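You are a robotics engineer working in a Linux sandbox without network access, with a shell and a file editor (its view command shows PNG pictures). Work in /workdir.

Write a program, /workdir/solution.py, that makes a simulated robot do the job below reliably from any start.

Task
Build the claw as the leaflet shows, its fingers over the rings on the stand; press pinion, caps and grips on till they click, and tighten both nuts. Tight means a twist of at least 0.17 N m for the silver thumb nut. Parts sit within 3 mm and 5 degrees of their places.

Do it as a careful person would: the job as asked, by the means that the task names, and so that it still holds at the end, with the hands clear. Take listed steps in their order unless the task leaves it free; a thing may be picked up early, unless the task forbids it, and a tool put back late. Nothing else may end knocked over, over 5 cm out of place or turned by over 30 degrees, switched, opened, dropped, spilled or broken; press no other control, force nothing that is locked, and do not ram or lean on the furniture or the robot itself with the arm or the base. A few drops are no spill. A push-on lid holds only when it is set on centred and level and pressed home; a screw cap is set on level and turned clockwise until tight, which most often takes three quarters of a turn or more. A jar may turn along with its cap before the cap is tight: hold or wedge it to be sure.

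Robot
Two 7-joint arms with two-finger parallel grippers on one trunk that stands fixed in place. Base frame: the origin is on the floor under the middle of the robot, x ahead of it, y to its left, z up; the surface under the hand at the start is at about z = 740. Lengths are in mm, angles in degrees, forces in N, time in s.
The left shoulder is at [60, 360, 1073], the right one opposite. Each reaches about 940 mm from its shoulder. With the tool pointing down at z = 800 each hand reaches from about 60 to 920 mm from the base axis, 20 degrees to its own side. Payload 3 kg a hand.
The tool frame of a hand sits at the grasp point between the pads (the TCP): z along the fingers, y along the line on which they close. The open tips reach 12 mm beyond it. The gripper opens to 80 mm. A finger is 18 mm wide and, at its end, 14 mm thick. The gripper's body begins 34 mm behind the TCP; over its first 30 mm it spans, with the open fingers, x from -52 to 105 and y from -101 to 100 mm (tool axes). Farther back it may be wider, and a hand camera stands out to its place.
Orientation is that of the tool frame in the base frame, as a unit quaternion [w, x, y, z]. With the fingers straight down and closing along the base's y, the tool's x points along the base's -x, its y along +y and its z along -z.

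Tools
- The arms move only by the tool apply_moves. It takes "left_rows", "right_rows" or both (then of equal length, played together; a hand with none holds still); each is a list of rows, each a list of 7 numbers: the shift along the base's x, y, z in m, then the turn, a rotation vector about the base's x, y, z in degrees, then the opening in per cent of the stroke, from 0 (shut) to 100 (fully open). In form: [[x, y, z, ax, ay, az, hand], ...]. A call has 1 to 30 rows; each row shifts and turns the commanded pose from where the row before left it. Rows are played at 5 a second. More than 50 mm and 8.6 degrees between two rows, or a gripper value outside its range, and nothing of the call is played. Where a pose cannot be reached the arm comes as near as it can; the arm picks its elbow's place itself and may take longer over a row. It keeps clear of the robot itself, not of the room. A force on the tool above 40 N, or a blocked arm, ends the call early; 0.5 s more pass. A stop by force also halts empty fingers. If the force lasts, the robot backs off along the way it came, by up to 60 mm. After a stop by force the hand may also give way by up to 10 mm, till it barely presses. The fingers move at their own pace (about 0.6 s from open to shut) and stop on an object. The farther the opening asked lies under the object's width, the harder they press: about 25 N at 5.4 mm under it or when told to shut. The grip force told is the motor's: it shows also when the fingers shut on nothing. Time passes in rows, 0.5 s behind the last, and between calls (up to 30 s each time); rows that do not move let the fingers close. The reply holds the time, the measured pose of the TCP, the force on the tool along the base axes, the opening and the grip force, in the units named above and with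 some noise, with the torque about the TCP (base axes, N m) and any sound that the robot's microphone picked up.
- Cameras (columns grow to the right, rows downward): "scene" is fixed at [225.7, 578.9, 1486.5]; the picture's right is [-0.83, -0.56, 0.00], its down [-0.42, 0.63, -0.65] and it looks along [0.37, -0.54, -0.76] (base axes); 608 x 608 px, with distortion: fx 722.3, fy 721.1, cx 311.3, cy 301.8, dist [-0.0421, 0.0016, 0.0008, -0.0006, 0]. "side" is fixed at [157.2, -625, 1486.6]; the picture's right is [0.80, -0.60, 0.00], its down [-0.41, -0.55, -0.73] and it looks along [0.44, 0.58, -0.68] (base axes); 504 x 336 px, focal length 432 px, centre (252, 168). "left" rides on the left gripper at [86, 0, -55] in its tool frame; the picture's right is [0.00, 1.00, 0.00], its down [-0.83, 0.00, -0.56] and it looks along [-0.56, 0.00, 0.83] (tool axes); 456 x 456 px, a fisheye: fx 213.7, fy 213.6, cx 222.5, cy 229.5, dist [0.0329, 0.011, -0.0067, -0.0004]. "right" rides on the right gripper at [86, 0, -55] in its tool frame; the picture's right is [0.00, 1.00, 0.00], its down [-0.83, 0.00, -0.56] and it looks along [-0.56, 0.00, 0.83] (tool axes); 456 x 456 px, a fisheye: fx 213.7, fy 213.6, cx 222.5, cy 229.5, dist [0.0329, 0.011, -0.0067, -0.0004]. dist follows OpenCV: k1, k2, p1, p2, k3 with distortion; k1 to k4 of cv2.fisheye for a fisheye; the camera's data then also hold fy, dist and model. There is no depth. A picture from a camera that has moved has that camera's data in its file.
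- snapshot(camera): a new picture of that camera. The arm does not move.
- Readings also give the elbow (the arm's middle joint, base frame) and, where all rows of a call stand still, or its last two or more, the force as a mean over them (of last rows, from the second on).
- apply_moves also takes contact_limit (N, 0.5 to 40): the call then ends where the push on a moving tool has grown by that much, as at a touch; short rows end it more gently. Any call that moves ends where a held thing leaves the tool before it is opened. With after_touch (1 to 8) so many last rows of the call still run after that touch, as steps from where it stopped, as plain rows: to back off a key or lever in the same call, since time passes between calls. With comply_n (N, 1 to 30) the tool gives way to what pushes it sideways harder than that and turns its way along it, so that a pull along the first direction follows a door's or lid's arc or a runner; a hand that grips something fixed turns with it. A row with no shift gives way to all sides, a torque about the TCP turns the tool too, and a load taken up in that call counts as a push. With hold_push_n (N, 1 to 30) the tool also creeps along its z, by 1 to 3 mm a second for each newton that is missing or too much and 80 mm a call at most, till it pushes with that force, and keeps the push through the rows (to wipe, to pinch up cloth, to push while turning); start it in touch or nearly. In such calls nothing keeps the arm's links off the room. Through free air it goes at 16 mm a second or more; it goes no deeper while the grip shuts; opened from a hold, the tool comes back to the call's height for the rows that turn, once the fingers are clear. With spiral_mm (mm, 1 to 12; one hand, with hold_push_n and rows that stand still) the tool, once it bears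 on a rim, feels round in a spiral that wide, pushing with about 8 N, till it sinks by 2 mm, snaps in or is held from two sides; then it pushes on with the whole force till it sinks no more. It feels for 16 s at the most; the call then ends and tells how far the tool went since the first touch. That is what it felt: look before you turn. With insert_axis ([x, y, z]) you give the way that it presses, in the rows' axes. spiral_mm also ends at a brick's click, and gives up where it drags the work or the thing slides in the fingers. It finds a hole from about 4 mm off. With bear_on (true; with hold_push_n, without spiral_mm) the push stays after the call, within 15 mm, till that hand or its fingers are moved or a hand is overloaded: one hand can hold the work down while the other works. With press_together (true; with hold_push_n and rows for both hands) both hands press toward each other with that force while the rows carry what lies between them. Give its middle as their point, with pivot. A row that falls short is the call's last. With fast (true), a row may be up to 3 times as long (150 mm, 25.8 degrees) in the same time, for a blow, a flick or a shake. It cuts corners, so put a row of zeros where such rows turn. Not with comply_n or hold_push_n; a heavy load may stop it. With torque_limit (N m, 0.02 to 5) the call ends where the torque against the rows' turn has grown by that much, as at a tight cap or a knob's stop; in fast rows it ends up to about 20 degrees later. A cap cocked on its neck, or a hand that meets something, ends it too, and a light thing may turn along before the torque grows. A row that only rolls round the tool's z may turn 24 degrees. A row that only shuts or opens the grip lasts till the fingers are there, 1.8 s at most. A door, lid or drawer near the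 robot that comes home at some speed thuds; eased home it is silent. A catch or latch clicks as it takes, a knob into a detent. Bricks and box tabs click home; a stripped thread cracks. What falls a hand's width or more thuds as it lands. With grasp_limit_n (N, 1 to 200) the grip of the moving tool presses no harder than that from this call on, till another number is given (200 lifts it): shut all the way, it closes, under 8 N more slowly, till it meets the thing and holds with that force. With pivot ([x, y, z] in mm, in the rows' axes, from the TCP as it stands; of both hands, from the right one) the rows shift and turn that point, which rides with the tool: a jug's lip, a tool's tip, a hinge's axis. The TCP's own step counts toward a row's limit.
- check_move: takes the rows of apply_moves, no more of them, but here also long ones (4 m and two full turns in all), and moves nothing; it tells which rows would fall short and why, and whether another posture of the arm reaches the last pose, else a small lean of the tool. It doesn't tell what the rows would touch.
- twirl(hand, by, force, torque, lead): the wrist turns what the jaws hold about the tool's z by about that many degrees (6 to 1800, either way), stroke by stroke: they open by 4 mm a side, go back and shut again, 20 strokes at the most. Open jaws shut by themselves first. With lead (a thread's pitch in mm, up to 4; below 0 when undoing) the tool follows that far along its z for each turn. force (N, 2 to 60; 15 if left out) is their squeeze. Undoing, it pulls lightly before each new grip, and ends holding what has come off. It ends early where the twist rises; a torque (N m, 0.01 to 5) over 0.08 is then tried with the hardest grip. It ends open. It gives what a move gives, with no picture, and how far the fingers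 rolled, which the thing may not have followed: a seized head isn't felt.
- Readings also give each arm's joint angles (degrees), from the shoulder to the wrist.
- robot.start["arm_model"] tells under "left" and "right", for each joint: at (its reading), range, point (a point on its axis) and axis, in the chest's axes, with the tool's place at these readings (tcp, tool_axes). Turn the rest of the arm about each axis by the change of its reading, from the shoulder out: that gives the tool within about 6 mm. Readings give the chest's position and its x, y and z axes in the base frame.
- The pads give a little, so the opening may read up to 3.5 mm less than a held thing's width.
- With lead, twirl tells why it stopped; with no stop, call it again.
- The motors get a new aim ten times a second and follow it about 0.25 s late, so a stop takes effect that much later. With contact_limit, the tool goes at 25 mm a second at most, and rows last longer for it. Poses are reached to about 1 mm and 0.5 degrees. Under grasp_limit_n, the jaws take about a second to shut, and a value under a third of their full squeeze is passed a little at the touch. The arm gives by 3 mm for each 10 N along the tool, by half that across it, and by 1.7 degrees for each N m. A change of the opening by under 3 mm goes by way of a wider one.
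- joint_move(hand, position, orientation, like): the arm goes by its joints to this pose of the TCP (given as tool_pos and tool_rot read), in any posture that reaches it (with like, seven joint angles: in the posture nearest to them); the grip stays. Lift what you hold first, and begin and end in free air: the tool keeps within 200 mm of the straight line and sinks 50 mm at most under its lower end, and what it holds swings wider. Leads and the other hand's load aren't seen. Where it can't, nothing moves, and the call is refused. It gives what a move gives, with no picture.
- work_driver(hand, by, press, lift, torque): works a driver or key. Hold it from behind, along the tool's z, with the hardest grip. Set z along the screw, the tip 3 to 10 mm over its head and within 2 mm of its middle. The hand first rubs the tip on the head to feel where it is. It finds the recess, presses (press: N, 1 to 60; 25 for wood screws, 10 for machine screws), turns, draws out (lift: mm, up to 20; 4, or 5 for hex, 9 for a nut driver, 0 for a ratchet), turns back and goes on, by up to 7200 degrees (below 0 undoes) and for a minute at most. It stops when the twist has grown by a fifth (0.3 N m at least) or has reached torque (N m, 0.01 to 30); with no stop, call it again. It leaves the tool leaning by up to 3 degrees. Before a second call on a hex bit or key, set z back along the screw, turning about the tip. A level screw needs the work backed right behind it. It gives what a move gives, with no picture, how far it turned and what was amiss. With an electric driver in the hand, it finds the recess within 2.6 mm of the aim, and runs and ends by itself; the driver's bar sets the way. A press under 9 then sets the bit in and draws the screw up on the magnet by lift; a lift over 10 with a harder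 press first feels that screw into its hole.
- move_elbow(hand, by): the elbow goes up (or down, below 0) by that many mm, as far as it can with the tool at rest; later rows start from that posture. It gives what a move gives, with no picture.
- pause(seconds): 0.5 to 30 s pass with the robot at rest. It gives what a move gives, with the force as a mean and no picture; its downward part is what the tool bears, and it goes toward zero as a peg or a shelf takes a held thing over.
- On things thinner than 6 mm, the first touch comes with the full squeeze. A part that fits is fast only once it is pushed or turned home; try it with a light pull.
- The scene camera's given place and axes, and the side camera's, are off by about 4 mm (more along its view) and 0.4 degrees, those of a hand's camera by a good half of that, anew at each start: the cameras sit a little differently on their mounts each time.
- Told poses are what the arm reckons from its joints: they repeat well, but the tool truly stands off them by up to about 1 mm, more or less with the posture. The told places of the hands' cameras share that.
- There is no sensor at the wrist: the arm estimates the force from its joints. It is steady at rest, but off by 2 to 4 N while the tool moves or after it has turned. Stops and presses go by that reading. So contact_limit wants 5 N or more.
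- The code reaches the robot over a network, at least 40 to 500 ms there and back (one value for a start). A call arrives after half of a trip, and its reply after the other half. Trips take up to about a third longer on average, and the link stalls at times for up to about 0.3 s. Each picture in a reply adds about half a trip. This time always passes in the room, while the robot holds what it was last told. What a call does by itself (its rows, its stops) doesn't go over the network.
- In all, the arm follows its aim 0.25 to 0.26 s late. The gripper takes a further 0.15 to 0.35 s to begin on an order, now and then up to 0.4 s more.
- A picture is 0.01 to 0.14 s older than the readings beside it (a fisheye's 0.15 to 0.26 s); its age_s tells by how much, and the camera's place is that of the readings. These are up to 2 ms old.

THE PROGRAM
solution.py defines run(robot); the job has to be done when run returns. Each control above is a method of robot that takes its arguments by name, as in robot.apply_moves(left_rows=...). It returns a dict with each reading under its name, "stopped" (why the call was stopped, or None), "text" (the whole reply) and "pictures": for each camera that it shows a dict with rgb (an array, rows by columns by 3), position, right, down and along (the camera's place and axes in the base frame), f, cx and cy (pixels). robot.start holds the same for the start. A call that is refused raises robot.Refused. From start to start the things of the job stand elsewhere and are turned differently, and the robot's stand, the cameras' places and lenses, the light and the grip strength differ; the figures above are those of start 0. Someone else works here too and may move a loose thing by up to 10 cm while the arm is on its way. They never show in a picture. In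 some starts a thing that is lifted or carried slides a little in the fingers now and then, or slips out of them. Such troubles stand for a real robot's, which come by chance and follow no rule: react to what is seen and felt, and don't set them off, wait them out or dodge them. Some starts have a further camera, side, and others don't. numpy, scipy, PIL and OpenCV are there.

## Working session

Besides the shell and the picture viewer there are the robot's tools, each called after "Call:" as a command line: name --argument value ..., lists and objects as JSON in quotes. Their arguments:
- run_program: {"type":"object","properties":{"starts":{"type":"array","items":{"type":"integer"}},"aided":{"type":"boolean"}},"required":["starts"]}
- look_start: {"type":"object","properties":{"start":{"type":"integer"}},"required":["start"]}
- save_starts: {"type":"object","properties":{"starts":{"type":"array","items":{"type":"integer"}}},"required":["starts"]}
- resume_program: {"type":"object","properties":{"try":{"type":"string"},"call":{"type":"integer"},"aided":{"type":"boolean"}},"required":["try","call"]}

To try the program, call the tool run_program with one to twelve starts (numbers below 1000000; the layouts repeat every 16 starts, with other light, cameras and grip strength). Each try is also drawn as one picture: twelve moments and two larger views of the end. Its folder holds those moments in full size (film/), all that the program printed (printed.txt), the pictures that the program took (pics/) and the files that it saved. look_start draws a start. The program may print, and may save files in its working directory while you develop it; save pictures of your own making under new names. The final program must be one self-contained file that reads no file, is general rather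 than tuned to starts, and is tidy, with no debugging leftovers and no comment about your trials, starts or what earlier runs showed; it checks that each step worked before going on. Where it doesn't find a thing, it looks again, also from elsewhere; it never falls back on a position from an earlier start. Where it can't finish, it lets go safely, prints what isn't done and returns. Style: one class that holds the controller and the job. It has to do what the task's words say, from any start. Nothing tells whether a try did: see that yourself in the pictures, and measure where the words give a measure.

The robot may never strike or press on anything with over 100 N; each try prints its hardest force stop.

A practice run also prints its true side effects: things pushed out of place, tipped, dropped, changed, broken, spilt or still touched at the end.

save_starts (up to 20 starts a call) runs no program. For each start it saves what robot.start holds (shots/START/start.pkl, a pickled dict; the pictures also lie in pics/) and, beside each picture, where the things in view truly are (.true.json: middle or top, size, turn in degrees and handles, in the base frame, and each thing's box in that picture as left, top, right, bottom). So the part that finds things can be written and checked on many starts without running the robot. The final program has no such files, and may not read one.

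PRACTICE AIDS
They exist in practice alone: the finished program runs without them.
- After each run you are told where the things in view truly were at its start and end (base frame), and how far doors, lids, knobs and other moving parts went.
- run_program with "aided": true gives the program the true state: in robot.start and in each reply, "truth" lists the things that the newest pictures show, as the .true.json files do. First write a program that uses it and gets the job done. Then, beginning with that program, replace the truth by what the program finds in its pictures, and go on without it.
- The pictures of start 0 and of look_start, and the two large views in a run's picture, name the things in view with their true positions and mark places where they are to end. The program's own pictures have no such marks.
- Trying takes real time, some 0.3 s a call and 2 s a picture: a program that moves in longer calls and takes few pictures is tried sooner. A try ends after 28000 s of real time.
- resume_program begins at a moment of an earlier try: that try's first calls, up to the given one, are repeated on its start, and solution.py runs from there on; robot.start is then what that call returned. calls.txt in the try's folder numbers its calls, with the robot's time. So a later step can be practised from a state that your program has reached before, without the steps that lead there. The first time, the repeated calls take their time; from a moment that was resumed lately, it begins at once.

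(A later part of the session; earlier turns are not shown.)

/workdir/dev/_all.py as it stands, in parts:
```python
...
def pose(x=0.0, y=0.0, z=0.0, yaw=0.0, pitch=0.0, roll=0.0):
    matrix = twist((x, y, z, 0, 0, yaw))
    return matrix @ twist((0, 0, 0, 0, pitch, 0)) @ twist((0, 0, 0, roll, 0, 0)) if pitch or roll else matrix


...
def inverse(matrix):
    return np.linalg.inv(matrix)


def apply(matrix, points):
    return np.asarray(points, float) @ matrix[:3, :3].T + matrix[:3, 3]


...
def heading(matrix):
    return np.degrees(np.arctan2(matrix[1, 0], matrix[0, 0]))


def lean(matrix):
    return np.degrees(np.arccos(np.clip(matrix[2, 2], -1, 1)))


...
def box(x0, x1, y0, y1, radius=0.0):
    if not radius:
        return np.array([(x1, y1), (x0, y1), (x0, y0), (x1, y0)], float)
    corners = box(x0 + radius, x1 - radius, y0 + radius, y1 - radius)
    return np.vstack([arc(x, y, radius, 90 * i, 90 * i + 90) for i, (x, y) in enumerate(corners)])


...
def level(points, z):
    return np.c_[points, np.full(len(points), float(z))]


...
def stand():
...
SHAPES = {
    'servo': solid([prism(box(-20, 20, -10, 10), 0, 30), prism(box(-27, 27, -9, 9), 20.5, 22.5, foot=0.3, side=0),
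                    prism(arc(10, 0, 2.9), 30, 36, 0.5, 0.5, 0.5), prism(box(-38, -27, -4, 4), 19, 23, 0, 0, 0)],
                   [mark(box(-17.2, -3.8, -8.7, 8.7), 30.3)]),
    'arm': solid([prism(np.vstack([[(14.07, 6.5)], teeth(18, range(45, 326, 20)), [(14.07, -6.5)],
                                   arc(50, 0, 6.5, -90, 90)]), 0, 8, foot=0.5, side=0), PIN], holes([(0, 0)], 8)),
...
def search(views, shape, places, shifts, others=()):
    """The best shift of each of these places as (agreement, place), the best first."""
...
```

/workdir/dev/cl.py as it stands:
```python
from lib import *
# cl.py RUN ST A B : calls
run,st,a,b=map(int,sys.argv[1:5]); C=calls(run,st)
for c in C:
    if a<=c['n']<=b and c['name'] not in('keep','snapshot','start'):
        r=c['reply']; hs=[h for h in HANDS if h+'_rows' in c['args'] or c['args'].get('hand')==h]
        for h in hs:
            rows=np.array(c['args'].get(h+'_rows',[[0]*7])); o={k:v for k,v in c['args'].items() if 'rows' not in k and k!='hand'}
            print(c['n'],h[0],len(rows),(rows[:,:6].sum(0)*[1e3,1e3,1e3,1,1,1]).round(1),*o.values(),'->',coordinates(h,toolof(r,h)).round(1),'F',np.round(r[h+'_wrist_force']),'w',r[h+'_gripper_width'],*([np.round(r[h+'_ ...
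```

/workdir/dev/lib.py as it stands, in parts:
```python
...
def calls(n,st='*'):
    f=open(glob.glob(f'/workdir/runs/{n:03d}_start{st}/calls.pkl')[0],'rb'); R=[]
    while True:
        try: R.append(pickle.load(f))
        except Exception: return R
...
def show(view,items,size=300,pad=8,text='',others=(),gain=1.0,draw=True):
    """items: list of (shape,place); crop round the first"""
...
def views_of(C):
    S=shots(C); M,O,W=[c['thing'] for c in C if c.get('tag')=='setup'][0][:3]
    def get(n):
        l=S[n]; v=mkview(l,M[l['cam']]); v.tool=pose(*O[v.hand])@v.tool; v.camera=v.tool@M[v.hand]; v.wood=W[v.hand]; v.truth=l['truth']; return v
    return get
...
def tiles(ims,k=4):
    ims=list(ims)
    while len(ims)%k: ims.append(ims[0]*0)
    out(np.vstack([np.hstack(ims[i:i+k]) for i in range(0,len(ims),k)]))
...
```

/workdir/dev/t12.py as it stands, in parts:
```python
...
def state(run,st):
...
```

```bash
cd /workdir && ls runs | tail -12 && grep -n -E "SETBACK|put down|pick cap|relocate|found|loose|=====" runs/021_start94/log.txt | tail -60 | cut -c1-220; cat dev/t27.py; cat dev/t29.py; cat dev/two.sh
```

```text
019_start73
020_start41
021_start80
021_start81
021_start83
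021_start85
021_start87
021_start88
021_start89
021_start91
021_start93
021_start94
251:[427 892s] pick cap right cost 10.65 at [825. -63. 740.] grasp [-0.   0.  16.4] tool [  3. -15.  12.] open 10 10
252:[431 902s]   loose [-5.17  0.72  6.48  4.12 89.93 -4.12] 0.75 0.59
253:[431 902s] SETBACK the cap lies otherwise than it seemed
254:[432 905s] ===== 14 cap
255:[432 905s] pick cap left cost 1.26 at [477. 111. 740.] grasp [ 0.   0.  14.5] tool [ -0.  -0. -36.] open 10 10
256:[435 913s]   loose [ 1.08  0.59 -0.   -0.   -0.   -0.  ] 0.59 0.58
257:[437 915s]   loose [ 0.48  0.2   0.   -0.   -0.   -0.  ] 0.64 0.63
265:[449 935s] ===== 15 cap
266:[449 935s] pick cap left cost 2.36 at [440.   0. 740.] grasp [ 0.   0.  14.5] tool [ -0.  -0. -84.] open 10 10
267:[451 941s]   loose [-0.24 -0.66  0.   -0.   -0.   -0.  ] 0.39 0.39
268:[453 944s]   loose [ 0.38  0.43  0.    0.   -0.   -0.  ] 0.46 0.45
277:[465 969s] ===== 16 cap
278:[465 969s] relocate inf
279:[465 969s] pick cap right cost 82.1 at [820. -62. 746.] grasp [-8.7 -0.   7. ] tool [ -1. -15.  -5.] open 10 -13
280:[468 977s]   loose [ 0.   -0.3  -0.04 -0.04 -0.    0.  ] 0.72 0.56
281:[470 979s]   loose [-0.    0.49  0.01  0.43  0.   -0.  ] 0.73 0.57
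283:[475 993s] put down [444. -56. 746.] lean 90.0 above 0.4
284:[477 996s] relocate inf
285:[477 996s] pick cap left cost 53.58 at [444. -56. 746.] grasp [-11.9   0.    7. ] tool [ -29.    8. -105.] open 10 -13
286:[481 1006s]   loose [ 0.   -1.29 -0.03 -0.14  0.   -0.  ] 0.57 0.36
287:[483 1008s]   loose [ 0.    0.23 -0.38  0.94  0.   -0.  ] 0.55 0.27
289:[488 1022s] put down [410. -16. 746.] lean 12.5 above 0.45
290:[490 1026s] pick cap left cost 0.93 at [410. -15. 740.] grasp [-0.   0.  14.5] tool [ -0.   0. -93.] open 10 10
291:[492 1030s]   loose [ -8.67   7.09   6.48  27.67  86.88 -27.67] 0.47 0.34
292:[492 1030s] SETBACK the cap lies otherwise than it seemed
293:[493 1033s] ===== 16 cap
294:[493 1033s] relocate inf
295:[493 1033s] pick cap left cost 61.7 at [401. -22. 746.] grasp [-9.2 -0.   7. ] tool [ -13.   15. -140.] open 10 -13
296:[495 1037s]   loose [ 0.   -0.6   0.53 -0.1   0.    0.  ] 0.59 0.28
297:[497 1039s]   loose [ 0.   -0.02 -0.07  0.21  0.    0.  ] 0.5 0.0
299:[502 1052s] put down [409. -17. 746.] lean 22.5 above -0.05
300:[504 1056s] pick cap left cost 0.93 at [410. -15. 740.] grasp [ 0.  -0.  14.5] tool [ -0.   0. -93.] open 10 10
301:[506 1061s]   loose [  -7.24   -0.32   11.9  -171.08  -55.95   -0.  ] 0.59 0.44
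302:[506 1061s] SETBACK the cap lies otherwise than it seemed
303:[507 1064s] ===== 16 cap
304:[507 1064s] relocate inf
305:[507 1064s] pick cap right cost 177.4 at [408. -22. 752.] grasp [ 0.   0.  -6.5] tool [30. -5. 81.] open 10 -13
306:[510 1075s]   loose [ 0.51 -0.29  0.    0.    0.    0.  ] 0.66 0.26
307:[512 1077s]   loose [ 0.51  0.69  0.   -0.   -0.    0.  ] 0.54 0.33
309:[518 1091s] put down [445. -44. 754.] lean 102.5 above -0.31
310:[520 1095s] relocate inf
311:[520 1095s] pick cap right cost 53.5 at [445. -44. 746.] grasp [-11.9   0.    7. ] tool [30. -0. 90.] open 10 -13
312:[522 1100s]   loose [-0.    5.42 -4.48 93.13 -0.   -0.  ] 0.5 0.37
313:[522 1100s] SETBACK the cap lies otherwise than it seemed
314:[523 1102s] ===== 16 cap
315:[523 1102s] relocate inf
316:[523 1102s] pick cap left cost 54.49 at [450. -40. 746.] grasp [-11.9  -0.    7. ] tool [ -2. -30.  -3.] open 10 -13
317:[527 1111s]   loose [ 0.   -2.78  0.75 -0.16  0.    0.  ] 0.59 0.47
318:[529 1114s]   loose [  6.48  -0.16   3.63 -24.28 -87.6   24.28] 0.62 0.61
319:[529 1114s] SETBACK the cap lies otherwise than it seemed
320:[530 1117s] ===== 16 cap
321:[530 1117s] pick cap left cost 0.94 at [446. -37. 740.] grasp [-0.  -0.  14.5] tool [ -0.   0. -92.] open 10 10
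322:[533 1123s]   loose [ 0.79 -0.1   0.    0.   -0.   -0.  ] 0.48 0.47
323:[535 1126s]   loose [-0.11  0.06 -0.    0.    0.   -0.  ] 0.5 0.49
331:[547 1147s] ===== 17 grip
333:[549 1154s]   loose [ 0.53 -0.48 -0.   -0.   -0.   -0.  ] 0.52 0.51
334:[551 1156s]   loose [ 0.14  0.14 -0.    0.    0.   -0.  ] 0.51 0.5
342:[563 1180s] ===== 18 grip
344:[566 1190s]   loose [ 0.08  0.18 -0.    0.   -0.    0.  ] 0.73 0.72
345:[568 1192s]   loose [ 0.31 -0.05 -0.    0.   -0.    0.  ] 0.73 0.73
from lib import *
ims=[]
for a in sys.argv[1:]:
  r,st,*ns=map(int,a.split('/')); C=calls(r,st); V=views_of(C)
  for n in ns:
   for c in C:
    if c.get('n')==n and c.get('tag') in('loose','held'):
        t=c['thing']; k=t[0]; p=t[-2]; s=t[-1]
        for d in (False,True): ims.append(show(V(n),[(SHAPES[k],p)],pad=20,text=f'{st} {n} {s:.2f} {p[:3,3].round()}',size=250,draw=d))
tiles(ims)
from lib import *
half=int(sys.argv[1])
def rivals(views,kind,place,reach):
    shape=SHAPES[kind]; x,y,_=apply(place,shape.centre); floor=apply(place,shape.points)[:,2].min()
    radius=np.linalg.norm(shape.points-shape.centre,axis=1).max(); F=[]
    for rest in RESTS[kind]:
        period=max(PERIODS[kind],1) if abs(rest[2,2])>0.99 else 360
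        places=[pose(x,y,floor,yaw)@rest for yaw in np.arange(0,period,120/radius)]
        for a,p in search(views,shape,places,lattice(reach,1))[:3]:
            f=fit_part(views,kind,p,[p],1); f.agree=agreement(views,shape,f.place)[0]; F.append(f)
    return F
for r,st in [(r,s) for r in (13,15,17) for s in starts_of(r)][half::2]:
    try: C=calls(r,st); V=views_of(C)
    except Exception as e: continue
    L=[c for c in C if c.get('tag')=='loose']
    for c,d in zip(L,L[1:]+[None]):
        k,p,s=c['thing']
        if s>0.5 or k not in('cap','grip','spacer','nut','pinion','servo'): continue
        try: v=V(c['n'])
        except KeyError: continue
        first=v.tool[2,3]-p[2,3]>62+(20 if k=='servo' else 0)
        if not first: continue
        t=time.time(); F=rivals([v],k,p,8); t=time.time()-t
        O=[f for f in F if lean(inverse(p)@f.place)>20]
        b=max(O,key=lambda f:f.share); txt=''
        if d and d['n']-c['n']<=2:
            vs=[v,V(d['n'])]; e=fit_part(vs,k,p,[p],2); O=[f for f in rivals(vs,k,p,8) if lean(inverse(p)@f.place)>20]; b2=max(O,key=lambda f:f.share); txt=f'two {e.share:.2f} {b2.share:.2f} L{lean(b2.place):.0f}'
        print(f'{k} {b.share/max(s,.01):5.2f} {r}/{st} {c["n"]} L{lean(p):.0f} own {s:.2f} a{agreement([v],SHAPES[k],p)[0]:.2f} rival {b.share:.2f} a{b.agree:.2f} L{lean(b.place):.0f} {txt} t{t:.1f}')
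#!/bin/bash
export OMP_NUM_THREADS=1 OPENBLAS_NUM_THREADS=1; cd /workdir/dev; (python $1 0 >/tmp/a.txt & sleep 1; python $1 1 > /tmp/b.txt; wait); sort /tmp/a.txt /tmp/b.txt
```

```bash
cd /workdir && cat dev/lib.py dev/wrap.py dev/x3.py dev/x5.py dev/ed.py
```

```text
import glob,pickle,json,sys,time,os
sys.path.insert(0,'/workdir/dev')
open('/workdir/dev/_all.py','w').write(''.join(open(_f).read() for _f in sorted(glob.glob('/workdir/src/*.py'))))
exec(compile(open('/workdir/dev/_all.py').read(),'/workdir/dev/_all.py','exec'))
from cam import grid,out,getlog
np.set_printoptions(suppress=True,linewidth=220,precision=2)
NOM=MOUNT
def note(*a): print(*[round(float(x), 2) if isinstance(x, (float, np.floating)) else x for x in a])
def keep(*a): pass
def toolof(rd,h):
    T=np.eye(4); T[:3,:3]=Rotation.from_quat(rd[h+'_tool_rot'],scalar_first=True).as_matrix(); T[:3,3]=rd[h+'_tool_pos']; return T
def mkview(l,mount=NOM):
    h=l['cam']; rd=l['read']; T=toolof(rd,h)
    rgb=l['pic']['rgb'].astype(np.float32)
    return SimpleNamespace(rgb=rgb,lens=l['pic'],tool=T,camera=T@mount,width=rd[h+'_gripper_width'],hand=h,grain=grain(rgb,0.02),tag=l['tag'])
def calls(n,st='*'):
    f=open(glob.glob(f'/workdir/runs/{n:03d}_start{st}/calls.pkl')[0],'rb'); R=[]
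    while True:
        try: R.append(pickle.load(f))
        except Exception: return R
def shots(C):
    rd={}; R={}
    for c in C:
        if c['name']=='keep': continue
        if c['name']=='snapshot':
            h=c['args']['camera']; R[c['n']]=dict(cam=h,read=dict(rd),pic=c['reply']['pictures'][h],tag=c['n'],truth=c['reply'].get('truth'))
        else: rd.update(c['reply'])
    return R
def show(view,items,size=300,pad=8,text='',others=(),gain=1.0,draw=True):
    """items: list of (shape,place); crop round the first"""
    S=[outline(view,s,p,others) for s,p in items]
    at=pixels(view,apply(items[0][1],items[0][0].points)); at=np.clip(at,0,456); lo,hi=at.min(0),at.max(0); c=(lo+hi)/2; w=max(hi-lo)+2*pad; k=size/w
    M=np.array([[-k,0,size/2+k*c[0]],[0,-k,size/2+k*c[1]]]); im=np.clip(cv2.warpAffine(view.rgb,M,(size,size),flags=cv2.INTER_CUBIC)*gain,0,255).astype(np.uint8)
    if draw:
      for s in S:
        for p in s.at@M[:,:2].T+M[:,2]: cv2.circle(im,tuple(np.round(p*16).astype(int)),12,(0,255,0),-1,cv2.LINE_AA,4)
    cv2.putText(im,text,(2,12),0,0.42,(255,0,255)); return im
TK={'blue servo':'servo','geared arm':'arm','straight link':'link','left claw finger':'left finger','right claw finger':'right finger','short brass spacer':'spacer','claw cover':'cover','red pinion':'pinion','push-on cap':'cap','rubber grip':'grip','silver thumb nut':'nut','claw body':'stand'}
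TC={'servo':(-5.5,0),'arm':(18.3,0),'link':(25,0),'left finger':(49.5,-13.45),'right finger':(49.5,13.45),'stand':(45,0)}
def truepose(t):
    k=TK[t['name']]; c=TC.get(k,(0,0)); return k,pose(*t['centre'][:2],t['foot_top_z'][0]+(48 if k=='stand' else 0),t['yaw']+90)@pose(-c[0],-c[1])
def truth(st): return [truepose(t) for t in json.load(open(f'/workdir/shots/{st%16}/pics/000_scene.true.json'))['things']]
def views_of(C):
    S=shots(C); M,O,W=[c['thing'] for c in C if c.get('tag')=='setup'][0][:3]
    def get(n):
        l=S[n]; v=mkview(l,M[l['cam']]); v.tool=pose(*O[v.hand])@v.tool; v.camera=v.tool@M[v.hand]; v.wood=W[v.hand]; v.truth=l['truth']; return v
    return get
def starts_of(n): return sorted(int(d.split('start')[1]) for d in glob.glob(f'/workdir/runs/{n:03d}_start*'))
def tiles(ims,k=4):
    ims=list(ims)
    while len(ims)%k: ims.append(ims[0]*0)
    out(np.vstack([np.hstack(ims[i:i+k]) for i in range(0,len(ims),k)]))
def frame(place,r=40): return (solid([prism(box(-r,r,-r,r),0,1,0.01,0,0)],step=400),place)


# ======== development only
import pickle as _pickle, time as _time
np.set_printoptions(suppress=True, linewidth=220, precision=2)
_LOG = open('log.txt', 'w')
_PKL = open('calls.pkl', 'wb')
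_N = [0, 0.0]
def note(*a):
    print(f'[{_N[0]} {_N[1]:.0f}s]', *[round(float(x), 2) if isinstance(x, (float, np.floating)) else x for x in a], file=_LOG, flush=True)
def keep(tag, thing):
    _pickle.dump(dict(n=_N[0], name='keep', tag=tag, thing=thing), _PKL); _PKL.flush()
class _Enough(Exception): pass
class _Spy:
    def __init__(s, r):
        s._r = r; s.start = r.start; s.Refused = r.Refused
        _pickle.dump(dict(n=0, name='start', args={}, reply=dict(r.start)), _PKL)
    def __getattr__(s, name):
        def f(**kw):
            _N[0] += 1
            if _N[1] > globals().get('LIMIT', 1e9): raise _Enough()
            try: r = getattr(s._r, name)(**kw)
            except s._r.Refused as e: note('REFUSED', name, str(e)[:300]); raise
            _N[1] = r.get('time', _N[1])
            _pickle.dump(dict(n=_N[0], name=name, args=kw, reply=dict(r)), _PKL); _PKL.flush()
            if r.get('stopped') and 'asked' not in r['stopped']: note('STOPPED', r['stopped'][:300])
            return r
        return f
_run = run
def run(robot):
    t = _time.process_time()
    try: _run(_Spy(robot))
    except _Enough: print('time limit')
    finally: note('cpu', _time.process_time() - t)
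LIMIT = 2000
def run(robot):
    b = ClawBuilder(robot)
    b.build()
    note('END', b.done)
    robot.snapshot(camera='scene')
    keep('final', [v.tool for v in b.overlooks(b.nearer_hand())])
LIMIT = 1750
TRIES = 5
class Dropper(ClawBuilder):
    def insert(self, seat):
        key = tuple(seat[:3, 3])
        if key not in self.seen and self.rng.random() < (self.early if len(self.seen) < 6 else 0.5):
            self.seen.add(key)
            hand, kind = self.carry.hand, self.carry.part.kind
            goal = raised(self.stand @ seat @ pose(yaw=self.carry.turn) @ inverse(self.carry.held), ENTRIES[kind] - RELEASES[kind] + 20)
            goals = self.way(hand, goal)
            rows = [row for a, b in zip([self.tool(hand)] + goals, goals) for row in self.rows(hand, a, b)] + [self.row(hand)] * 3
            k = int(self.rng.uniform(0, len(rows) - 3))
            rows = rows[:k] + [r[:6] + [min((self.width(hand) + 16) / 0.8, 100)] for r in rows[k:k + 3]]
            self.opening[hand] = self.width(hand) + 16
            self.play({hand: rows + [self.row(hand)] * 3})
            note('SETBACK DROP', kind, (inverse(self.stand) @ self.tool(hand))[:3, 3].round())
            raise Setback('dropped')
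        self.seen.add(key)
        super().insert(seat)
    def tighten(self, nut):
        if self.real and len([p for p in self.built if p.kind == 'nut']) == 1: return super().tighten(nut)
        nut.fast = True
def run(robot):
    b = Dropper(robot)
    b.rng = np.random.default_rng(int(sum(np.abs(robot.start['left_tool_pos'])) * 10 + robot.start['pictures']['scene']['f'] * 100))
    b.seen, b.early, b.real = set(), b.rng.choice([0.15, 0.6]), b.rng.random() < 0.4
    while True:
        b.build()
        if b.done or len(b.built) >= len(LEAFLET) or not b.leaflet or b.built and not (b.built[-1].fast and b.built[-1].checked): break
        n = len(b.built); kind = LEAFLET.pop(n)[0]
        note('SETBACK GIVEUP', kind)
        robot.snapshot(camera='scene')
        also = {'servo': ('pinion',), 'arm': RIDERS + ('pinion',), 'link': RIDERS, 'left finger': ('cap', 'grip'), 'right finger': ('cap', 'grip'), 'spacer': ('cover', 'nut'), 'cover': ('nut',)}.get(kind, ())
        LEAFLET[n:] = [s for s in LEAFLET[n:] if s[0] not in also]
        b.carry = None
    note('END', b.done)
    robot.snapshot(camera='scene')
A,B,C,D,R,J=('/workdir/src/'+x+'.py' for x in('a_geometry','b_kit','c_vision','d_table','e_robot','f_job'))
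def sub(f,a,b):
    s=open(f).read(); assert s.count(a)==1,(f,s.count(a),a); open(f,'w').write(s.replace(a,b))
def redef(f,name,text):
    """replace def name(...) block"""
    import re
    s=open(f).read(); m=re.search(r'^( *)def '+name+r'\(',s,re.M); assert m,name
    ind=len(m.group(1)); e=re.compile(r'\n+(?= {0,%d}\S)|\n*\Z'%ind).search(s,m.end())
    open(f,'w').write(s[:m.start()]+text.strip('\n')+s[e.start():])
```

```bash
cd /workdir/dev && cat > t32.py <<'E'
from lib import *
C=calls(21,94); V=views_of(C); ims=[]
for c in C:
    if c.get('tag')=='loose' and c['n'] in (431,468,470,481,483,492,495,497,506,510,512,522,527,529,533,535):
        k,p,s=c['thing']
        ims.append(show(V(c['n']),[(SHAPES[k],p)],pad=8,text=f"{c['n']} {s:.2f} L{lean(p):.0f}",size=240,draw=False))
tiles(ims)
E
python t32.py
```

```text
(no output)
```

View /workdir/v/a.png

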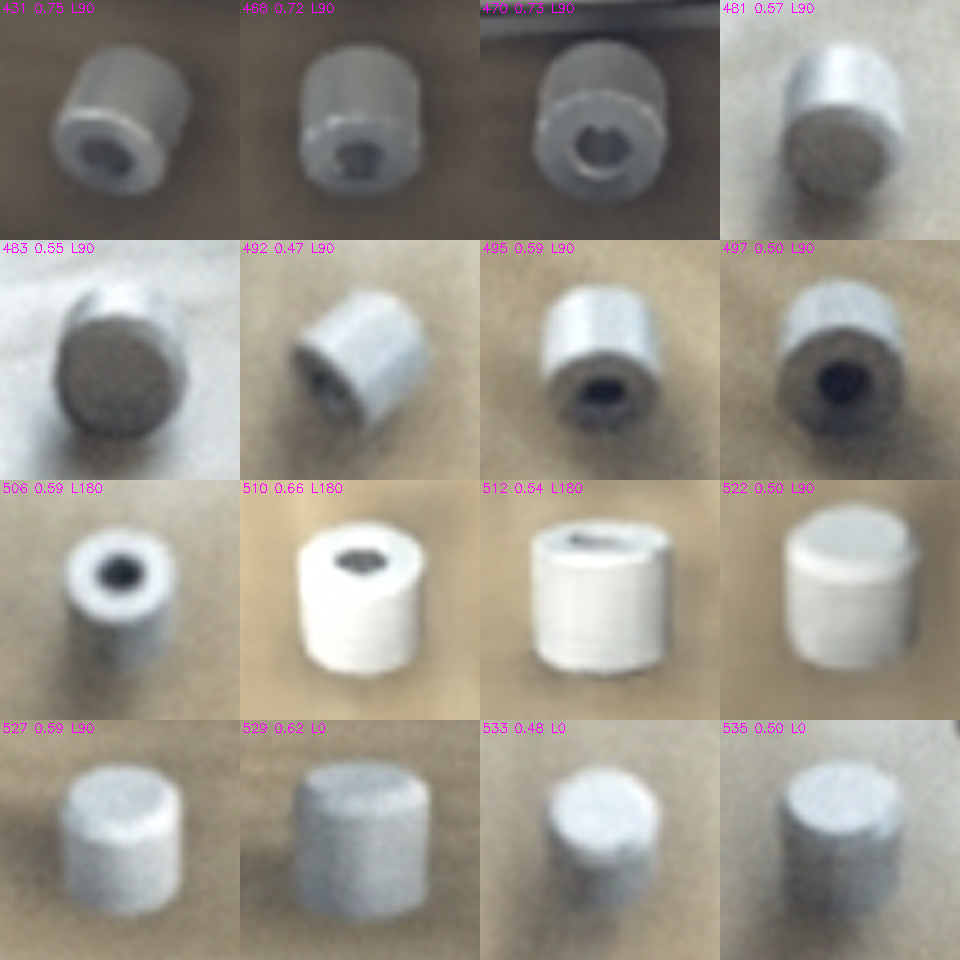

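```bash
cd /workdir && python - <<'E'
import glob,re
for f in sorted(glob.glob('runs/0[12]*_start*/log.txt')):
    if int(f[5:8])<15: continue
    L=open(f).read().splitlines()
    for i,l in enumerate(L):
        if 'put down' in l:
            pk=[x for x in L[:i] if ' pick ' in x][-1]
            nx=[x for x in L[i:] if '  loose' in x][:1]
            lean=float(re.search(r'lean (\S+)',l).group(1))
            kind=re.search(r'pick (.*?) (left|right) cost',pk).group(1)
            if lean>2 or kind in('cap','grip','spacer'):
                print(f[5:16],kind,re.search(r'grasp (\[.*?\])',pk).group(1),re.search(r'tool (\[.*?\])',pk).group(1),l[l.index('lean'):],'->',nx[0][nx[0].index('loose'):] if nx else None)
E
cd dev; python cl.py 21 94 483 492; python cl.py 21 94 512 522
```

```text
015_start35 cap [ 0.1  1.  19. ] [-6.  1. -6.] lean 6.0 above 0.47 -> loose [-0.27  0.1  -0.    0.    0.   -0.  ] 0.64 0.63
015_start38 spacer [-29.   -0.   17.9] [ -0.   0. -90.] lean 0.0 above 0.1 -> loose [ 0.09  0.2  -0.    0.    0.    0.  ] 0.69 0.67
015_start39 nut [-1.8 -0.6 16.4] [ -0. -15. 180.] lean 4.55 above 0.77 -> loose [-1.27 -0.9  -0.    0.    0.   -0.  ] 0.59 0.57
015_start40 cap [ 0.  -0.  15.2] [ 5.  0. 90.] lean 0.0 above 0.2 -> loose [ 0.74  0.18 -0.   -0.    0.    0.  ] 0.52 0.51
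015_start40 grip [ 0.  -0.  17.4] [-5.  2. 72.] lean 0.0 above 0.6 -> loose [-0.74 -0.81 -0.   -0.    0.   -0.  ] 0.66 0.66
015_start41 cap [ 0.   0.  14.5] [ 0. -0. 72.] lean 0.0 above 0.3 -> loose [ 1.23 -0.07 -0.   -0.   -0.   -0.  ] 0.8 0.59
015_start41 spacer [-0.   0.  19.6] [  3. -30. 186.] lean 0.0 above 0.1 -> loose [ 0.13 -0.07 -0.    0.    0.    0.  ] 0.79 0.64
015_start43 spacer [-0.   0.  21.3] [-10. -17. 150.] lean 0.0 above -0.1 -> loose [-0.26 -0.31 -0.   -0.   -0.    0.  ] 0.74 0.7
015_start43 cap [-0.  -0.  19.1] [20. -0. 90.] lean 0.0 above 0.2 -> loose [-0.64  0.47 -0.    0.   -0.    0.  ] 0.63 0.61
015_start46 cap [ 0.  -0.  14.5] [ -0.  -0. -30.] lean 0.0 above 1.1 -> loose [ 0.   -0.24 -2.51  2.91 -0.    0.  ] 0.3 0.17
016_start44 right finger [50.1  9.1 13.4] [ 0. -0. 13.] lean 2.46 above -0.06 -> loose [-3.77  2.58 -0.   -0.    0.   -1.69] 0.75 0.73
016_start50 grip [-0.  -0.  16.7] [ 0. -0. 54.] lean 0.0 above -0.7 -> loose [ 0.56 -0.09 -0.   -0.   -0.    0.  ] 0.57 0.56
016_start50 cap [ 0.   0.  14.5] [ -0.  -0. -42.] lean 0.0 above -0.2 -> loose [-0.11 -0.09 -0.   -0.    0.    0.  ] 0.71 0.64
016_start52 link [17.4 -0.1 -1.9] [  4.   3. 134.] lean 112.75 above 2.67 -> loose [-7.3   1.48 -0.    0.   -0.    1.46] 0.24 0.19
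016_start54 spacer [-28.8  -3.   18.6] [ -5.  -1. -84.] lean 0.0 above 0.1 -> loose [-0.05  1.47 -0.    0.    0.   -0.  ] 0.78 0.53
016_start54 nut [-0.  0. -3.] [ 23. -10.  66.] lean 107.5 above -0.42 -> loose [-3.31  5.85 -0.    0.    0.    0.  ] 0.23 0.15
016_start62 arm [-1.5 -1.1 11.8] [  2.  10. -14.] lean 4.92 above 0.3 -> loose [ 0.73  0.37 -0.   -0.    0.    1.01] 0.79 0.78
016_start62 cap [ 0.  -0.  14.5] [ -0.  -0. -30.] lean 0.0 above -0.0 -> loose [ 0.65  0.57 -0.   -0.   -0.    0.  ] 0.71 0.57
016_start62 spacer [-0. -0. 16.] [  -0.  -25. -180.] lean 0.0 above -0.3 -> loose [-0.18 -0.43 -0.    0.    0.    0.  ] 0.84 0.76
016_start62 cap [ 0.   0.  14.5] [ -0.  -0. -36.] lean 0.0 above 0.6 -> loose [ 1.66 -0.92 -0.   -0.    0.    0.  ] 0.39 0.38
016_start62 cap [ 0.   0.  16.4] [  3. -15.  12.] lean 0.0 above -0.4 -> loose [-0.39  0.87 -0.   -0.    0.    0.  ] 0.58 0.57
016_start62 cap [ 0.   0.  14.5] [ -0.  -0. -84.] lean 0.0 above -0.3 -> loose [-4.77 -1.83  0.   -0.   -0.   -0.  ] 0.49 0.48
016_start62 cap [ 0.  -0.  14.5] [ -0.   0. -93.] lean 0.0 above 0.2 -> loose [-0.94  0.23 -0.   -0.    0.   -0.  ] 0.54 0.53
017_start66 nut [ 2.1 -0.5 15.8] [-0. 10.  0.] lean 4.47 above -0.15 -> loose [-0.06  1.   -0.   -0.    0.   -0.  ] 0.45 0.43
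017_start66 cap [ 0.   0.  19.9] [-15.   0.  90.] lean 0.0 above 1.1 -> loose [ 0.04 -0.81  0.   -0.    0.   -0.  ] 0.6 0.59
017_start68 cap [ 0.  -0.  17.4] [ 24. -18.  54.] lean 0.0 above -0.22 -> loose [-1.02 -0.74 -0.    0.   -0.   -0.  ] 0.66 0.65
017_start70 spacer [-28.8  -3.   18.6] [ -5.  -1. -84.] lean 0.0 above -0.4 -> loose [ 0.19  0.6  -0.    0.    0.   -0.  ] 0.8 0.67
017_start73 cap [-0.   0.  14.5] [ 0. -0. 72.] lean 0.0 above 0.4 -> loose [ 0.86 -0.64 -0.    0.    0.   -0.  ] 0.48 0.43
017_start73 spacer [ 0.   0.  19.6] [  3. -30. 186.] lean 0.0 above 0.3 -> loose [-0.51 -0.42 -0.    0.    0.    0.  ] 0.77 0.71
017_start74 grip [ 0.   0.  16.7] [ 0. -0. 60.] lean 0.0 above 0.4 -> loose [-1.06 -0.23 -0.    0.    0.    0.  ] 0.73 0.73
017_start78 cap [-0.  -0.  14.5] [ -0.  -0. -30.] lean 0.0 above 0.5 -> loose [ 0.35  0.87  0.    0.   -0.    0.  ] 0.71 0.66
017_start78 spacer [ 0. -0. 16.] [   8.  -24. -162.] lean 0.0 above -0.3 -> loose [-1.2  -0.44 -0.   -0.    0.   -0.  ] 0.8 0.75
017_start78 cap [-0.   0.  16.4] [  3. -15.  12.] lean 0.0 above 0.2 -> loose [ 5.89 -0.11 -0.    0.   -0.    0.  ] 0.28 0.0
017_start78 cap [ 0.   0.  14.5] [ -0.   0. -93.] lean 0.0 above -0.8 -> loose [ 2.65 -4.18  0.    0.    0.   -0.  ] 0.18 0.03
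017_start78 cap [-9.5 -0.   7. ] [  2. -25.   4.] lean 17.5 above 0.45 -> loose [ 3.49  0.15 -0.   -0.   -0.    0.  ] 0.28 0.28
017_start78 cap [-9.5  0.   7. ] [ -3. -25.  -6.] lean 17.5 above 0.26 -> loose [ 1.21 -0.74  0.    0.   -0.    0.  ] 0.52 0.51
021_start83 cap [ 0.1  1.  19. ] [-6.  1. -6.] lean 6.0 above 0.03 -> loose [-0.94 -0.97 -0.   -0.   -0.   -0.  ] 0.65 0.63
021_start85 nut [ 0.4  1.6 16.5] [-15.   0.  90.] lean 2.85 above -0.24 -> loose [ 0.89 -0.86 -0.   -0.   -0.    0.  ] 0.6 0.58
021_start88 cap [ 0.   0.  16.9] [20.  0. 90.] lean 0.0 above 0.1 -> loose [-0.   -1.32 -0.   -0.    0.    0.  ] 0.58 0.57
021_start88 grip [ 0.   0.  17.4] [-5.  2. 72.] lean 0.0 above -0.1 -> loose [-0.21 -0.43 -0.   -0.    0.    0.  ] 0.83 0.82
021_start89 cap [ 0.   0.  14.5] [ 0. -0. 72.] lean 0.0 above -0.0 -> loose [ 0.51 -1.57 -0.   -0.    0.   -0.  ] 0.63 0.54
021_start89 spacer [ 0.   0.  19.6] [  3. -30. 186.] lean 0.0 above 0.1 -> loose [-0.43  0.39 -0.   -0.   -0.    0.  ] 0.84 0.76
021_start91 spacer [-0.   0.  19.4] [-12. -22. 150.] lean 0.0 above 0.5 -> loose [-0.49  0.83 -0.   -0.   -0.   -0.  ] 0.79 0.73
021_start91 cap [-0.  -0.  19.4] [25. -0. 90.] lean 0.0 above 0.3 -> loose [ 0.14 -0.46 -0.    0.   -0.   -0.  ] 0.65 0.64
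021_start94 cap [ 0.   0.  14.5] [ -0.  -0. -30.] lean 0.0 above 0.2 -> loose [ 0.06  1.35 -0.    0.   -0.    0.  ] 0.43 0.34
021_start94 spacer [-0. -0. 16.] [   8.  -24. -162.] lean 0.0 above 0.3 -> loose [-0.09  0.67 -0.   -0.   -0.   -0.  ] 0.71 0.68
021_start94 cap [-8.7 -0.   7. ] [ -1. -15.  -5.] lean 90.0 above 0.4 -> loose [ 0.   -1.29 -0.03 -0.14  0.   -0.  ] 0.57 0.36
021_start94 cap [-11.9   0.    7. ] [ -29.    8. -105.] lean 12.5 above 0.45 -> loose [ -8.67   7.09   6.48  27.67  86.88 -27.67] 0.47 0.34
021_start94 cap [-9.2 -0.   7. ] [ -13.   15. -140.] lean 22.5 above -0.05 -> loose [  -7.24   -0.32   11.9  -171.08  -55.95   -0.  ] 0.59 0.44
021_start94 cap [ 0.   0.  -6.5] [30. -5. 81.] lean 102.5 above -0.31 -> loose [-0.    5.42 -4.48 93.13 -0.   -0.  ] 0.5 0.37
484 l 7 [ -0.2  -0.6 -22.5   0.3  -0.1  -1.1] 14 -> [ 446.5  -49.5  758.   -28.5    7.9 -105.6] F [-1.  0. -1.] w 22.8  
485 l 2 [0. 0. 0. 0. 0. 0.] 200 -> [ 446.4  -49.5  758.   -28.5    7.9 -105.6] F [-1.  0. -1.] w 12.0  
486 l 4 [ 0.  0. 25.  0. -0.  0.] -> [ 446.5  -49.1  783.   -28.5    8.1 -105.7] F [ 1. -0.  0.] w 12.0  
487 l 19 [-39.3  23.7  12.7  74.3 -20.5   0.5] -> [ 408.1  -25.7  795.4   45.8  -12.  -105.1] F [ 1. -4.  2.] w 12.0  
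488 l 10 [ -0.9   0.3 -39.7   0.1  -0.3  -0. ] 14 -> [ 406.6  -25.3  756.1   45.9  -12.5 -105. ] F [-1.  0. -1.] w 12.0  
489 l 2 [0. 0. 0. 0. 0. 0.] 200 -> [ 406.6  -25.4  756.1   45.9  -12.5 -104.9] F [-1.  0. -2.] w 22.8  
490 l 9 [ 0.  0. 45. -0.  0.  0.] -> [ 407.1  -25.3  800.9   45.9  -12.5 -105. ] F [ 1. -2. -2.] w 22.8  
491 l 15 [  2.9  10.3  18.8 -47.1   8.   10.7] -> [409.6 -14.4 819.6   0.2  -0.  -93.3] F [-0.  4. -3.] w 22.8  
513 r 7 [ -0.    0.7 -22.3  -0.3   0.    0. ] 14 -> [408.5 -21.2 758.4  29.5  -4.4  81.7] F [-0.  1. -0.] w 22.8  
514 r 2 [0. 0. 0. 0. 0. 0.] 200 -> [408.4 -21.3 758.4  29.5  -4.4  81.7] F [ 0.  1. -1.] w 11.7  
515 r 4 [ 0.  0. 25. -0.  0. -0.] -> [408.3 -21.8 783.3  29.5  -4.4  81.7] F [ 0. -1. -1.] w 11.7  
516 r 1 [0. 0. 0. 0. 0. 0.] 300 -> [408.3 -21.5 783.5  29.5  -4.4  81.7] F [ 0. -0. -1.] w 11.7  
517 r 19 [ 36.6 -17.3  12.3 -77.3   5.5   5.8] -> [445.1 -38.3 795.7 -47.4  -0.4  90.3] F [-1.  0. -1.] w 11.7  
518 r 10 [ -0.2  -0.5 -39.9  -0.1   0.2  -0.4] 14 -> [445.  -38.9 755.5 -47.4  -0.1  89.7] F [-1. -0.  0.] w 11.7  
519 r 2 [0. 0. 0. 0. 0. 0.] 200 -> [444.9 -38.8 755.6 -47.4  -0.1  89.7] F [-1. -0.  0.] w 22.8  
520 r 9 [ 0.  0. 45.  0.  0.  0.] -> [445.1 -39.2 800.4 -47.5  -0.1  89.7] F [-1. -1. -1.] w 22.8  
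521 r 18 [ -0.2 -12.4  23.4  77.5   0.1   0.3] -> [445.  -51.1 823.4  30.    0.2  90. ] F [-0.  1.  2.] w 22.8  
```

```bash
cd /workdir/dev && cat t12.py t13.py dry.py | cut -c1-260; ls; ls ../runs | tr '\n' ' '; nproc; free -g | head -2
```

```text
from lib import *
# replay survey of a run -> planner state
def state(run,st):
    import os
    f=f'/tmp/state_{run}_{st}.pkl'
    C=calls(run,st); V=views_of(C); s=[c['thing'] for c in C if c.get('tag')=='setup'][0]
    b=ClawBuilder.__new__(ClawBuilder); vs=[V(n) for n in list(shots(C))[:12]]
    b.stand=s[3]; b.trays=[(SHAPES[k],p) for k,p in zip(('blue tray','dark tray'),s[4])]; b.loose=[]; b.built=[]; b.doubts=[]; b.misses=[]
    if os.path.exists(f): Lf,b.loose=pickle.load(open(f,'rb')); b.leaflet=SHAPES['easel'],Lf
    else:
        b.leaflet=SHAPES['easel'],find_leaflet(vs,b.stand)@pose(roll=90); b.adopt(find_parts(vs,b.relief(),b.missing(),TABLE,True),FAINT); pickle.dump((b.leaflet[1],b.loose),open(f,'wb'))
    return b
def d(p): return f"{p.cost:.0f}"+(f"{p.hand[0]} t{180-lean(p.grasp):.0f} o{p.opening-p.width:.0f}/{vars(p).get('release',p.width+10)-p.width:.0f}" if p.cost<np.inf else '')
if __name__=='__main__':
    b=state(13,20)
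    cap=max([p for p in b.loose if p.kind=='cap'],key=lambda p:p.place[0,3]); print(cap.place[:3,3])
    p0=cap.place.copy()
    for dx,dy in ((0,0),(2,0),(0,2),(3,3),(0,5),(6,0),(-20,0),(-20,8),(-40,10),(-2,-2),(10,-10),(30,-30),(30,-50),(60,-70)):
        cap.place=pose(dx,dy)@p0; t=time.time()
        p=b.plan(cap); q=b.plan(cap,LEAFLET[16][1])
        print(dx,dy,d(p),vars(p).get("aside"),d(q),*( (coordinates(p.hand,cap.place@p.grasp).round(),round(spare_reach(p.hand,cap.place@p.grasp))) if p.cost<np.inf else ()),round(time.time()-t,1))
from t12 import *
def note(*a): pass
import lib; lib.note=note
run=int(sys.argv[1])
for st in [int(a) for a in sys.argv[2:]] or starts_of(run):
    b=state(run,st)
    if spare_reach(b.nearer_hand(), b.stand @ pointing(STUDS[1], 0, 30)) < 15: b.stand=b.stand@pose(-40)
    t=time.time(); o=[]
    for kind,seat in LEAFLET:
        part=min([p for p in b.loose if p.kind==kind],key=lambda p:np.linalg.norm((b.stand@seat-p.place)[:3,3])); t1=time.time()
        p=b.plan(part,raised(seat,RELEASES[kind]))
        s=f"{kind[:6]} {d(p)}".replace(' t0','').replace(' o10/10','')
        if p.cost>20:
            p=b.plan(part); s+=' REL '+d(p)+f" a{vars(p).get('aside')}"; x,y,_=(inverse(b.stand)@part.place)[:3,3]
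            if p.cost>35 and x>100 and abs(y)<160: b.stand=b.stand@pose(-40); s+=' DRAW '+d(b.plan(part))
        elif p.cost<16: s=''
        if time.time()-t1>8: s+=f' ({time.time()-t1:.0f}s)'
        o.append(s); b.loose=[x for x in b.loose if x is not part]; part.seat=part.place=seat; b.built.append(part)
    print(st,f'{time.time()-t:.0f}s',' | '.join(x for x in o if x),flush=True)
from lib import *
import random
FF=pickle.load(open('ff.pkl','rb')); PP=pickle.load(open('pp.pkl','rb'))
C=calls(10,2); PIC=[c for c in C if c['name']=='snapshot'][-1]['reply']['pictures']; PIC=list(PIC.values())[0]
LOG=[]
def note(*a): LOG.append(a)
class Fake:
    class Refused(Exception): pass
    def __init__(s): s.start=dict(C[0]['reply']); s.r=dict(s.start); s.t=0
    def apply_moves(s,**k):
        stop=None
        for h in HANDS:
            rows=k.get(h+'_rows',[]); assert len(rows)<=30; json.dumps(rows)
            for r in rows:
                assert np.linalg.norm(r[:3])<=.05 and (np.linalg.norm(r[3:6])<=8.6 or r[3]==r[4]==0 and abs(r[5])<=24)
                s.r[h+'_tool_pos']=list(np.add(s.r[h+'_tool_pos'],np.multiply(r[:3],1000)))
                s.r[h+'_tool_rot']=list((Rotation.from_rotvec(r[3:6],degrees=True)*Rotation.from_quat(s.r[h+'_tool_rot'],scalar_first=True)).as_quat(scalar_first=True))
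                s.r[h+'_gripper_width']=r[6]*.8 if r[6] else s.w
            s.t+=len(rows)*.2
        s.t+=.7
        if 'torque_limit' in k: stop='as much as was asked'
        return dict(s.r,stopped=stop,heard='snap' if 'contact_limit' in k and s.snap() else None)
    def move_elbow(s,**k): return dict(s.r,stopped=None)
    def snapshot(s,camera): return dict(pictures={camera:PIC},stopped=None)
class B(ClawBuilder):
    def survey(b):
        F,Lf=FF[ST]; b.stand=F['stand'][0]; b.trays=[(SHAPES[k],F[k][0]) for k in F if k!='stand']; b.leaflet=SHAPES['easel'],Lf@pose(roll=90); b.loose=list(PP[ST]); [setattr(p,"tumbled",False) for p in b.loose]
    def pick(b,p): b.robot.w=getattr(p,'width',0)-1; super().pick(p)
    def see_loose(b,*a,**k): pass
    def see_held(b,v):
        if random.random()<.1: raise Setback('x')
        return b.carry.held
    def see_stand(b,*a): pass
    def check(b,p): p.checked=b.see_built(b.look(p.hand),p)
    def see_built(b,v,p,o=()):
        if not hasattr(p,'once'): p.once=1; super().see_built(v,p,o)
        if p.kind in BARS+RIDERS: p.place=p.seat; p.place=random.choice(leeway(p,8)) if random.random()<.15 else p.seat
        if p.kind=='nut': p.place=raised(p.seat,4.5 if p.once==1 else 0); p.once+=1
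        return True
ST=int(sys.argv[1]); f=Fake(); b=B(f); f.snap=lambda: (b.carry.part.kind if b.carry else 'cap') in PRESSED and random.random()<.3
b.build(); print(f.t,Counter(a[0] for a in LOG),[a for a in LOG if a[0]=='SETBACK'])
_all.py
aid.py
ba.pkl
ba.py
ba2.py
ba3.py
ba4.py
ba5.py
ba6.py
base.py
build.py
cam.py
cl.py
dr.sh
drops
drops.py
dry.py
e.py
e0.py
e1.py
ed.py
ev.sh
feel.py
ff.pkl
hh.pkl
jt.py
lg.sh
lib.py
mm.pkl
mm6.pkl
n.py
pp.pkl
q.py
src_v1
src_v2
src_v3
src_v4
src_v5
standcams.pkl
t1.py
t10.py
t11.py
t12.py
t13.py
t14.py
t15.py
t16.py
t17.py
t18.py
t19.py
t2.py
t20.py
t21.py
t22.py
t23.py
t24.py
t25.py
t26.py
t27.py
t28.py
t29.py
t3.py
t30.py
t31.py
t32.py
t4.py
t5.py
t6.py
t7.py
t8.py
t9.py
tl.py
tune.py
two.sh
wrap.py
x1.py
x2.py
x3.py
x4.py
x5.py
x6.py
002_start1 003_start1 004_start12 004_start5 005_start5 006_start0 006_start1 006_start10 006_start11 006_start2 006_start3 006_start4 006_start5 006_start6 006_start7 006_start8 006_start9 007_start1 008_start1 009_start10 009_start7 010_start0 010_start11 010_start12 010_start13 010_start14 010_start2 010_start3 010_start4 010_start5 010_start6 010_start8 010_start9 011_start0 011_start2 011_start5 012_start17 012_start19 012_start20 012_start22 012_start23 012_start24 012_start25 012_start26 012_start27 012_start29 012_start30 012_start31 013_start16 013_start17 013_start18 013_start20 013_start21 013_start23 013_start24 013_start25 013_start26 013_start27 013_start28 013_start31 014_start0 015_start34 015_start35 015_start36 015_start37 015_start38 015_start39 015_start40 015_start41 015_start43 015_start45 015_start46 015_start47 016_start32 016_start33 016_start42 016_start44 016_start50 016_start52 016_start54 016_start57 016_start62 016_start63 017_start64 017_start65 017_start66 017_start68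 017_start70 017_start73 017_start74 017_start76 017_start78 017_start79 018_start73 019_start73 020_start41 021_start80 021_start81 021_start83 021_start85 021_start87 021_start88 021_start89 021_start91 021_start93 021_start94 2
               total        used        free      shared  buff/cache   available
Mem:               3           0           2           0           0           3
```

```bash
cd /workdir/dev && cat > t33.py <<'E'
from t12 import *
import lib; lib.note=lambda *a:None
LAY={0:(21,80),1:(21,81),2:(17,66),3:(21,83),4:(17,68),5:(21,85),6:(17,70),7:(21,87),8:(21,88),9:(21,89),10:(17,74),11:(21,91),12:(17,76),13:(21,93),14:(21,94),15:(17,79)}
def plot(b,text='',k=0.36):
    im=np.full((int(720*k),int(1000*k),3),225,np.uint8)
    def P(p): return np.int32(np.c_[(500-p[:,1])*k,(1040-p[:,0])*k]*16)
    cv2.fillPoly(im,[P(apply(b.leaflet[1]@pose(roll=-90),level(box(0,240,-210,210),0)))],(255,255,255),cv2.LINE_AA,4)
    for (s,p),c in zip(b.trays,((120,140,200),(130,130,130))): cv2.fillPoly(im,[P(apply(p,level(s.prisms[0].outline,0)))],c,cv2.LINE_AA,4)
    for i,c in ((1,170),(0,110),(2,80)): cv2.fillPoly(im,[P(apply(b.stand,level(SHAPES['stand'].prisms[i].outline,0)))],(c,)*3,cv2.LINE_AA,4)
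    col={'servo':(0,0,255),'arm':(255,255,255),'link':(0,150,0),'pinion':(255,0,0),'spacer':(160,120,0),'cover':(255,255,0),'nut':(0,220,220),'cap':(255,0,255),'grip':(0,0,0)}
    for q in b.loose: cv2.fillPoly(im,[P(apply(q.place,level(SHAPES[q.kind].prisms[0].outline,0)))],col.get(q.kind,(255,128,0)),cv2.LINE_AA,4)
    cv2.putText(im,text,(2,14),0,0.5,(200,0,0)); im[0]=0; im[:,0]=0
    return im
if __name__=='__main__':
    ims=[]
    for l,(r,s) in LAY.items():
        b=state(r,s); ims.append(plot(b,f'{l} n{len(b.loose)}'))
        f=b.leaflet[1]@pose(roll=-90)
        print(l,'stand',b.stand[:2,3].round(),round(heading(b.stand)),'leaflet',f[:2,3].round(),round(heading(f)),[(p[:2,3].round(),round(heading(p))) for _,p in b.trays],[(q.kind,*(inverse(b.stand)@q.place)[:2,3].round().tolist()) for q in b.loose if q.place[2,3]<742 and q.place[0,3]>600])
    tiles(ims)
E
python t33.py
```

```text
0 stand [653. -58.] -1 leaflet [850. -74.] -1 [(array([ 678., -280.]), 0), (array([678., 163.]), 0)] [('link', 183.0, 273.0), ('cap', 2.0, -381.0)]
1 stand [643.  -6.] 4 leaflet [854. -43.] 0 [(array([ 678., -230.]), 0), (array([697., 217.]), 0)] [('grip', 156.0, -156.0), ('servo', 58.0, -369.0), ('spacer', -35.0, -339.0), ('nut', 102.0, -414.0), ('cap', -21.0, -449.0)]
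2 stand [628.  40.] 0 leaflet [826.  86.] 0 [(array([ 678., -181.]), 0), (array([680., 261.]), 0)] [('link', 83.0, 420.0), ('servo', 268.0, -259.0), ('spacer', -26.0, -355.0), ('spacer', 120.0, -352.0)]
3 stand [632. -50.] 4 leaflet [844. -60.] 0 [(array([ 678., -281.]), 0), (array([678., 162.]), 0)] [('link', -5.0, 349.0), ('cap', 168.0, -116.0), ('cap', -8.0, -109.0)]
4 stand [628. -67.] 1 leaflet [828. -45.] 0 [(array([ 678., -282.]), 0), (array([678., 161.]), 0)] [('grip', 91.0, 107.0), ('arm', 3.0, 422.0), ('spacer', 117.0, -333.0), ('pinion', 47.0, -351.0), ('cap', 259.0, -229.0)]
5 stand [628.  40.] 0 leaflet [848.  54.] 3 [(array([ 678., -182.]), 0), (array([679., 261.]), 0)] [('left finger', 162.0, 377.0), ('grip', 42.0, -356.0), ('arm', 41.0, 372.0), ('pinion', 234.0, -280.0)]
6 stand [656.  34.] 2 leaflet [849.  57.] 2 [(array([ 679., -181.]), 0), (array([679., 260.]), 0)] [('left finger', 166.0, 370.0), ('spacer', 136.0, 98.0)]
7 stand [622.  20.] 0 leaflet [839.  59.] -3 [(array([ 678., -182.]), 0), (array([673., 268.]), 2)] [('arm', 18.0, 427.0), ('cap', 112.0, 109.0), ('cap', 158.0, -328.0), ('nut', 186.0, -241.0)]
8 stand [689.  58.] -2 leaflet [892.  11.] -4 [(array([ 728., -182.]), 0), (array([725., 261.]), 0)] [('grip', 160.0, -387.0), ('cap', 96.0, -118.0)]
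9 stand [679. -10.] 0 leaflet [894.  -9.] 0 [(array([ 729., -230.]), 0), (array([727., 212.]), 12)] [('right finger', 102.0, 378.0), ('nut', 23.0, -413.0), ('cap', 199.0, -395.0), ('spacer', 63.0, -357.0), ('pinion', -25.0, -357.0), ('spacer', 191.0, -69.0)]
10 stand [749.  33.] 0 leaflet [945.  39.] 0 [(array([ 778., -182.]), 0), (array([777., 261.]), 0)] [('grip', -134.0, -263.0), ('servo', 189.0, -308.0), ('arm', -78.0, 370.0), ('spacer', -72.0, -366.0), ('nut', -4.0, -356.0), ('cap', 82.0, -347.0), ('cap', 45.0, 101.0)]
11 stand [688.  -0.] 0 leaflet [892. -58.] 0 [(array([ 729., -231.]), 0), (array([726., 211.]), 0)] [('right finger', 59.0, 431.0), ('grip', -88.0, -367.0), ('cap', -6.0, -423.0), ('cap', -13.0, -114.0), ('nut', 61.0, -370.0), ('spacer', 151.0, -100.0)]
12 stand [678.  -4.] -3 leaflet [904. -30.] -1 [(array([ 728., -231.]), 0), (array([728., 211.]), 0)] [('left finger', 18.0, 335.0), ('pinion', 5.0, -366.0)]
13 stand [693.  23.] -1 leaflet [888.  79.] 0 [(array([ 728., -181.]), 0), (array([726., 261.]), 0)] [('left finger', 162.0, 394.0), ('cap', 186.0, -188.0), ('nut', 125.0, -334.0)]
14 stand [628.  90.] 0 leaflet [859. -43.] 0 [(array([ 678., -132.]), 0), (array([680., 312.]), 0)] [('grip', -13.0, -102.0), ('link', 128.0, 408.0), ('link', 126.0, 100.0), ('pinion', -4.0, -409.0), ('cap', 198.0, -153.0), ('spacer', 194.0, -24.0)]
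15 stand [634.  52.] 3 leaflet [845.  76.] -3 [(array([ 678., -182.]), 0), (array([679., 261.]), 0)] [('spacer', -40.0, -421.0), ('spacer', -6.0, -353.0), ('arm', 182.0, 333.0), ('cap', 35.0, -357.0), ('cap', -41.0, -372.0)]
```

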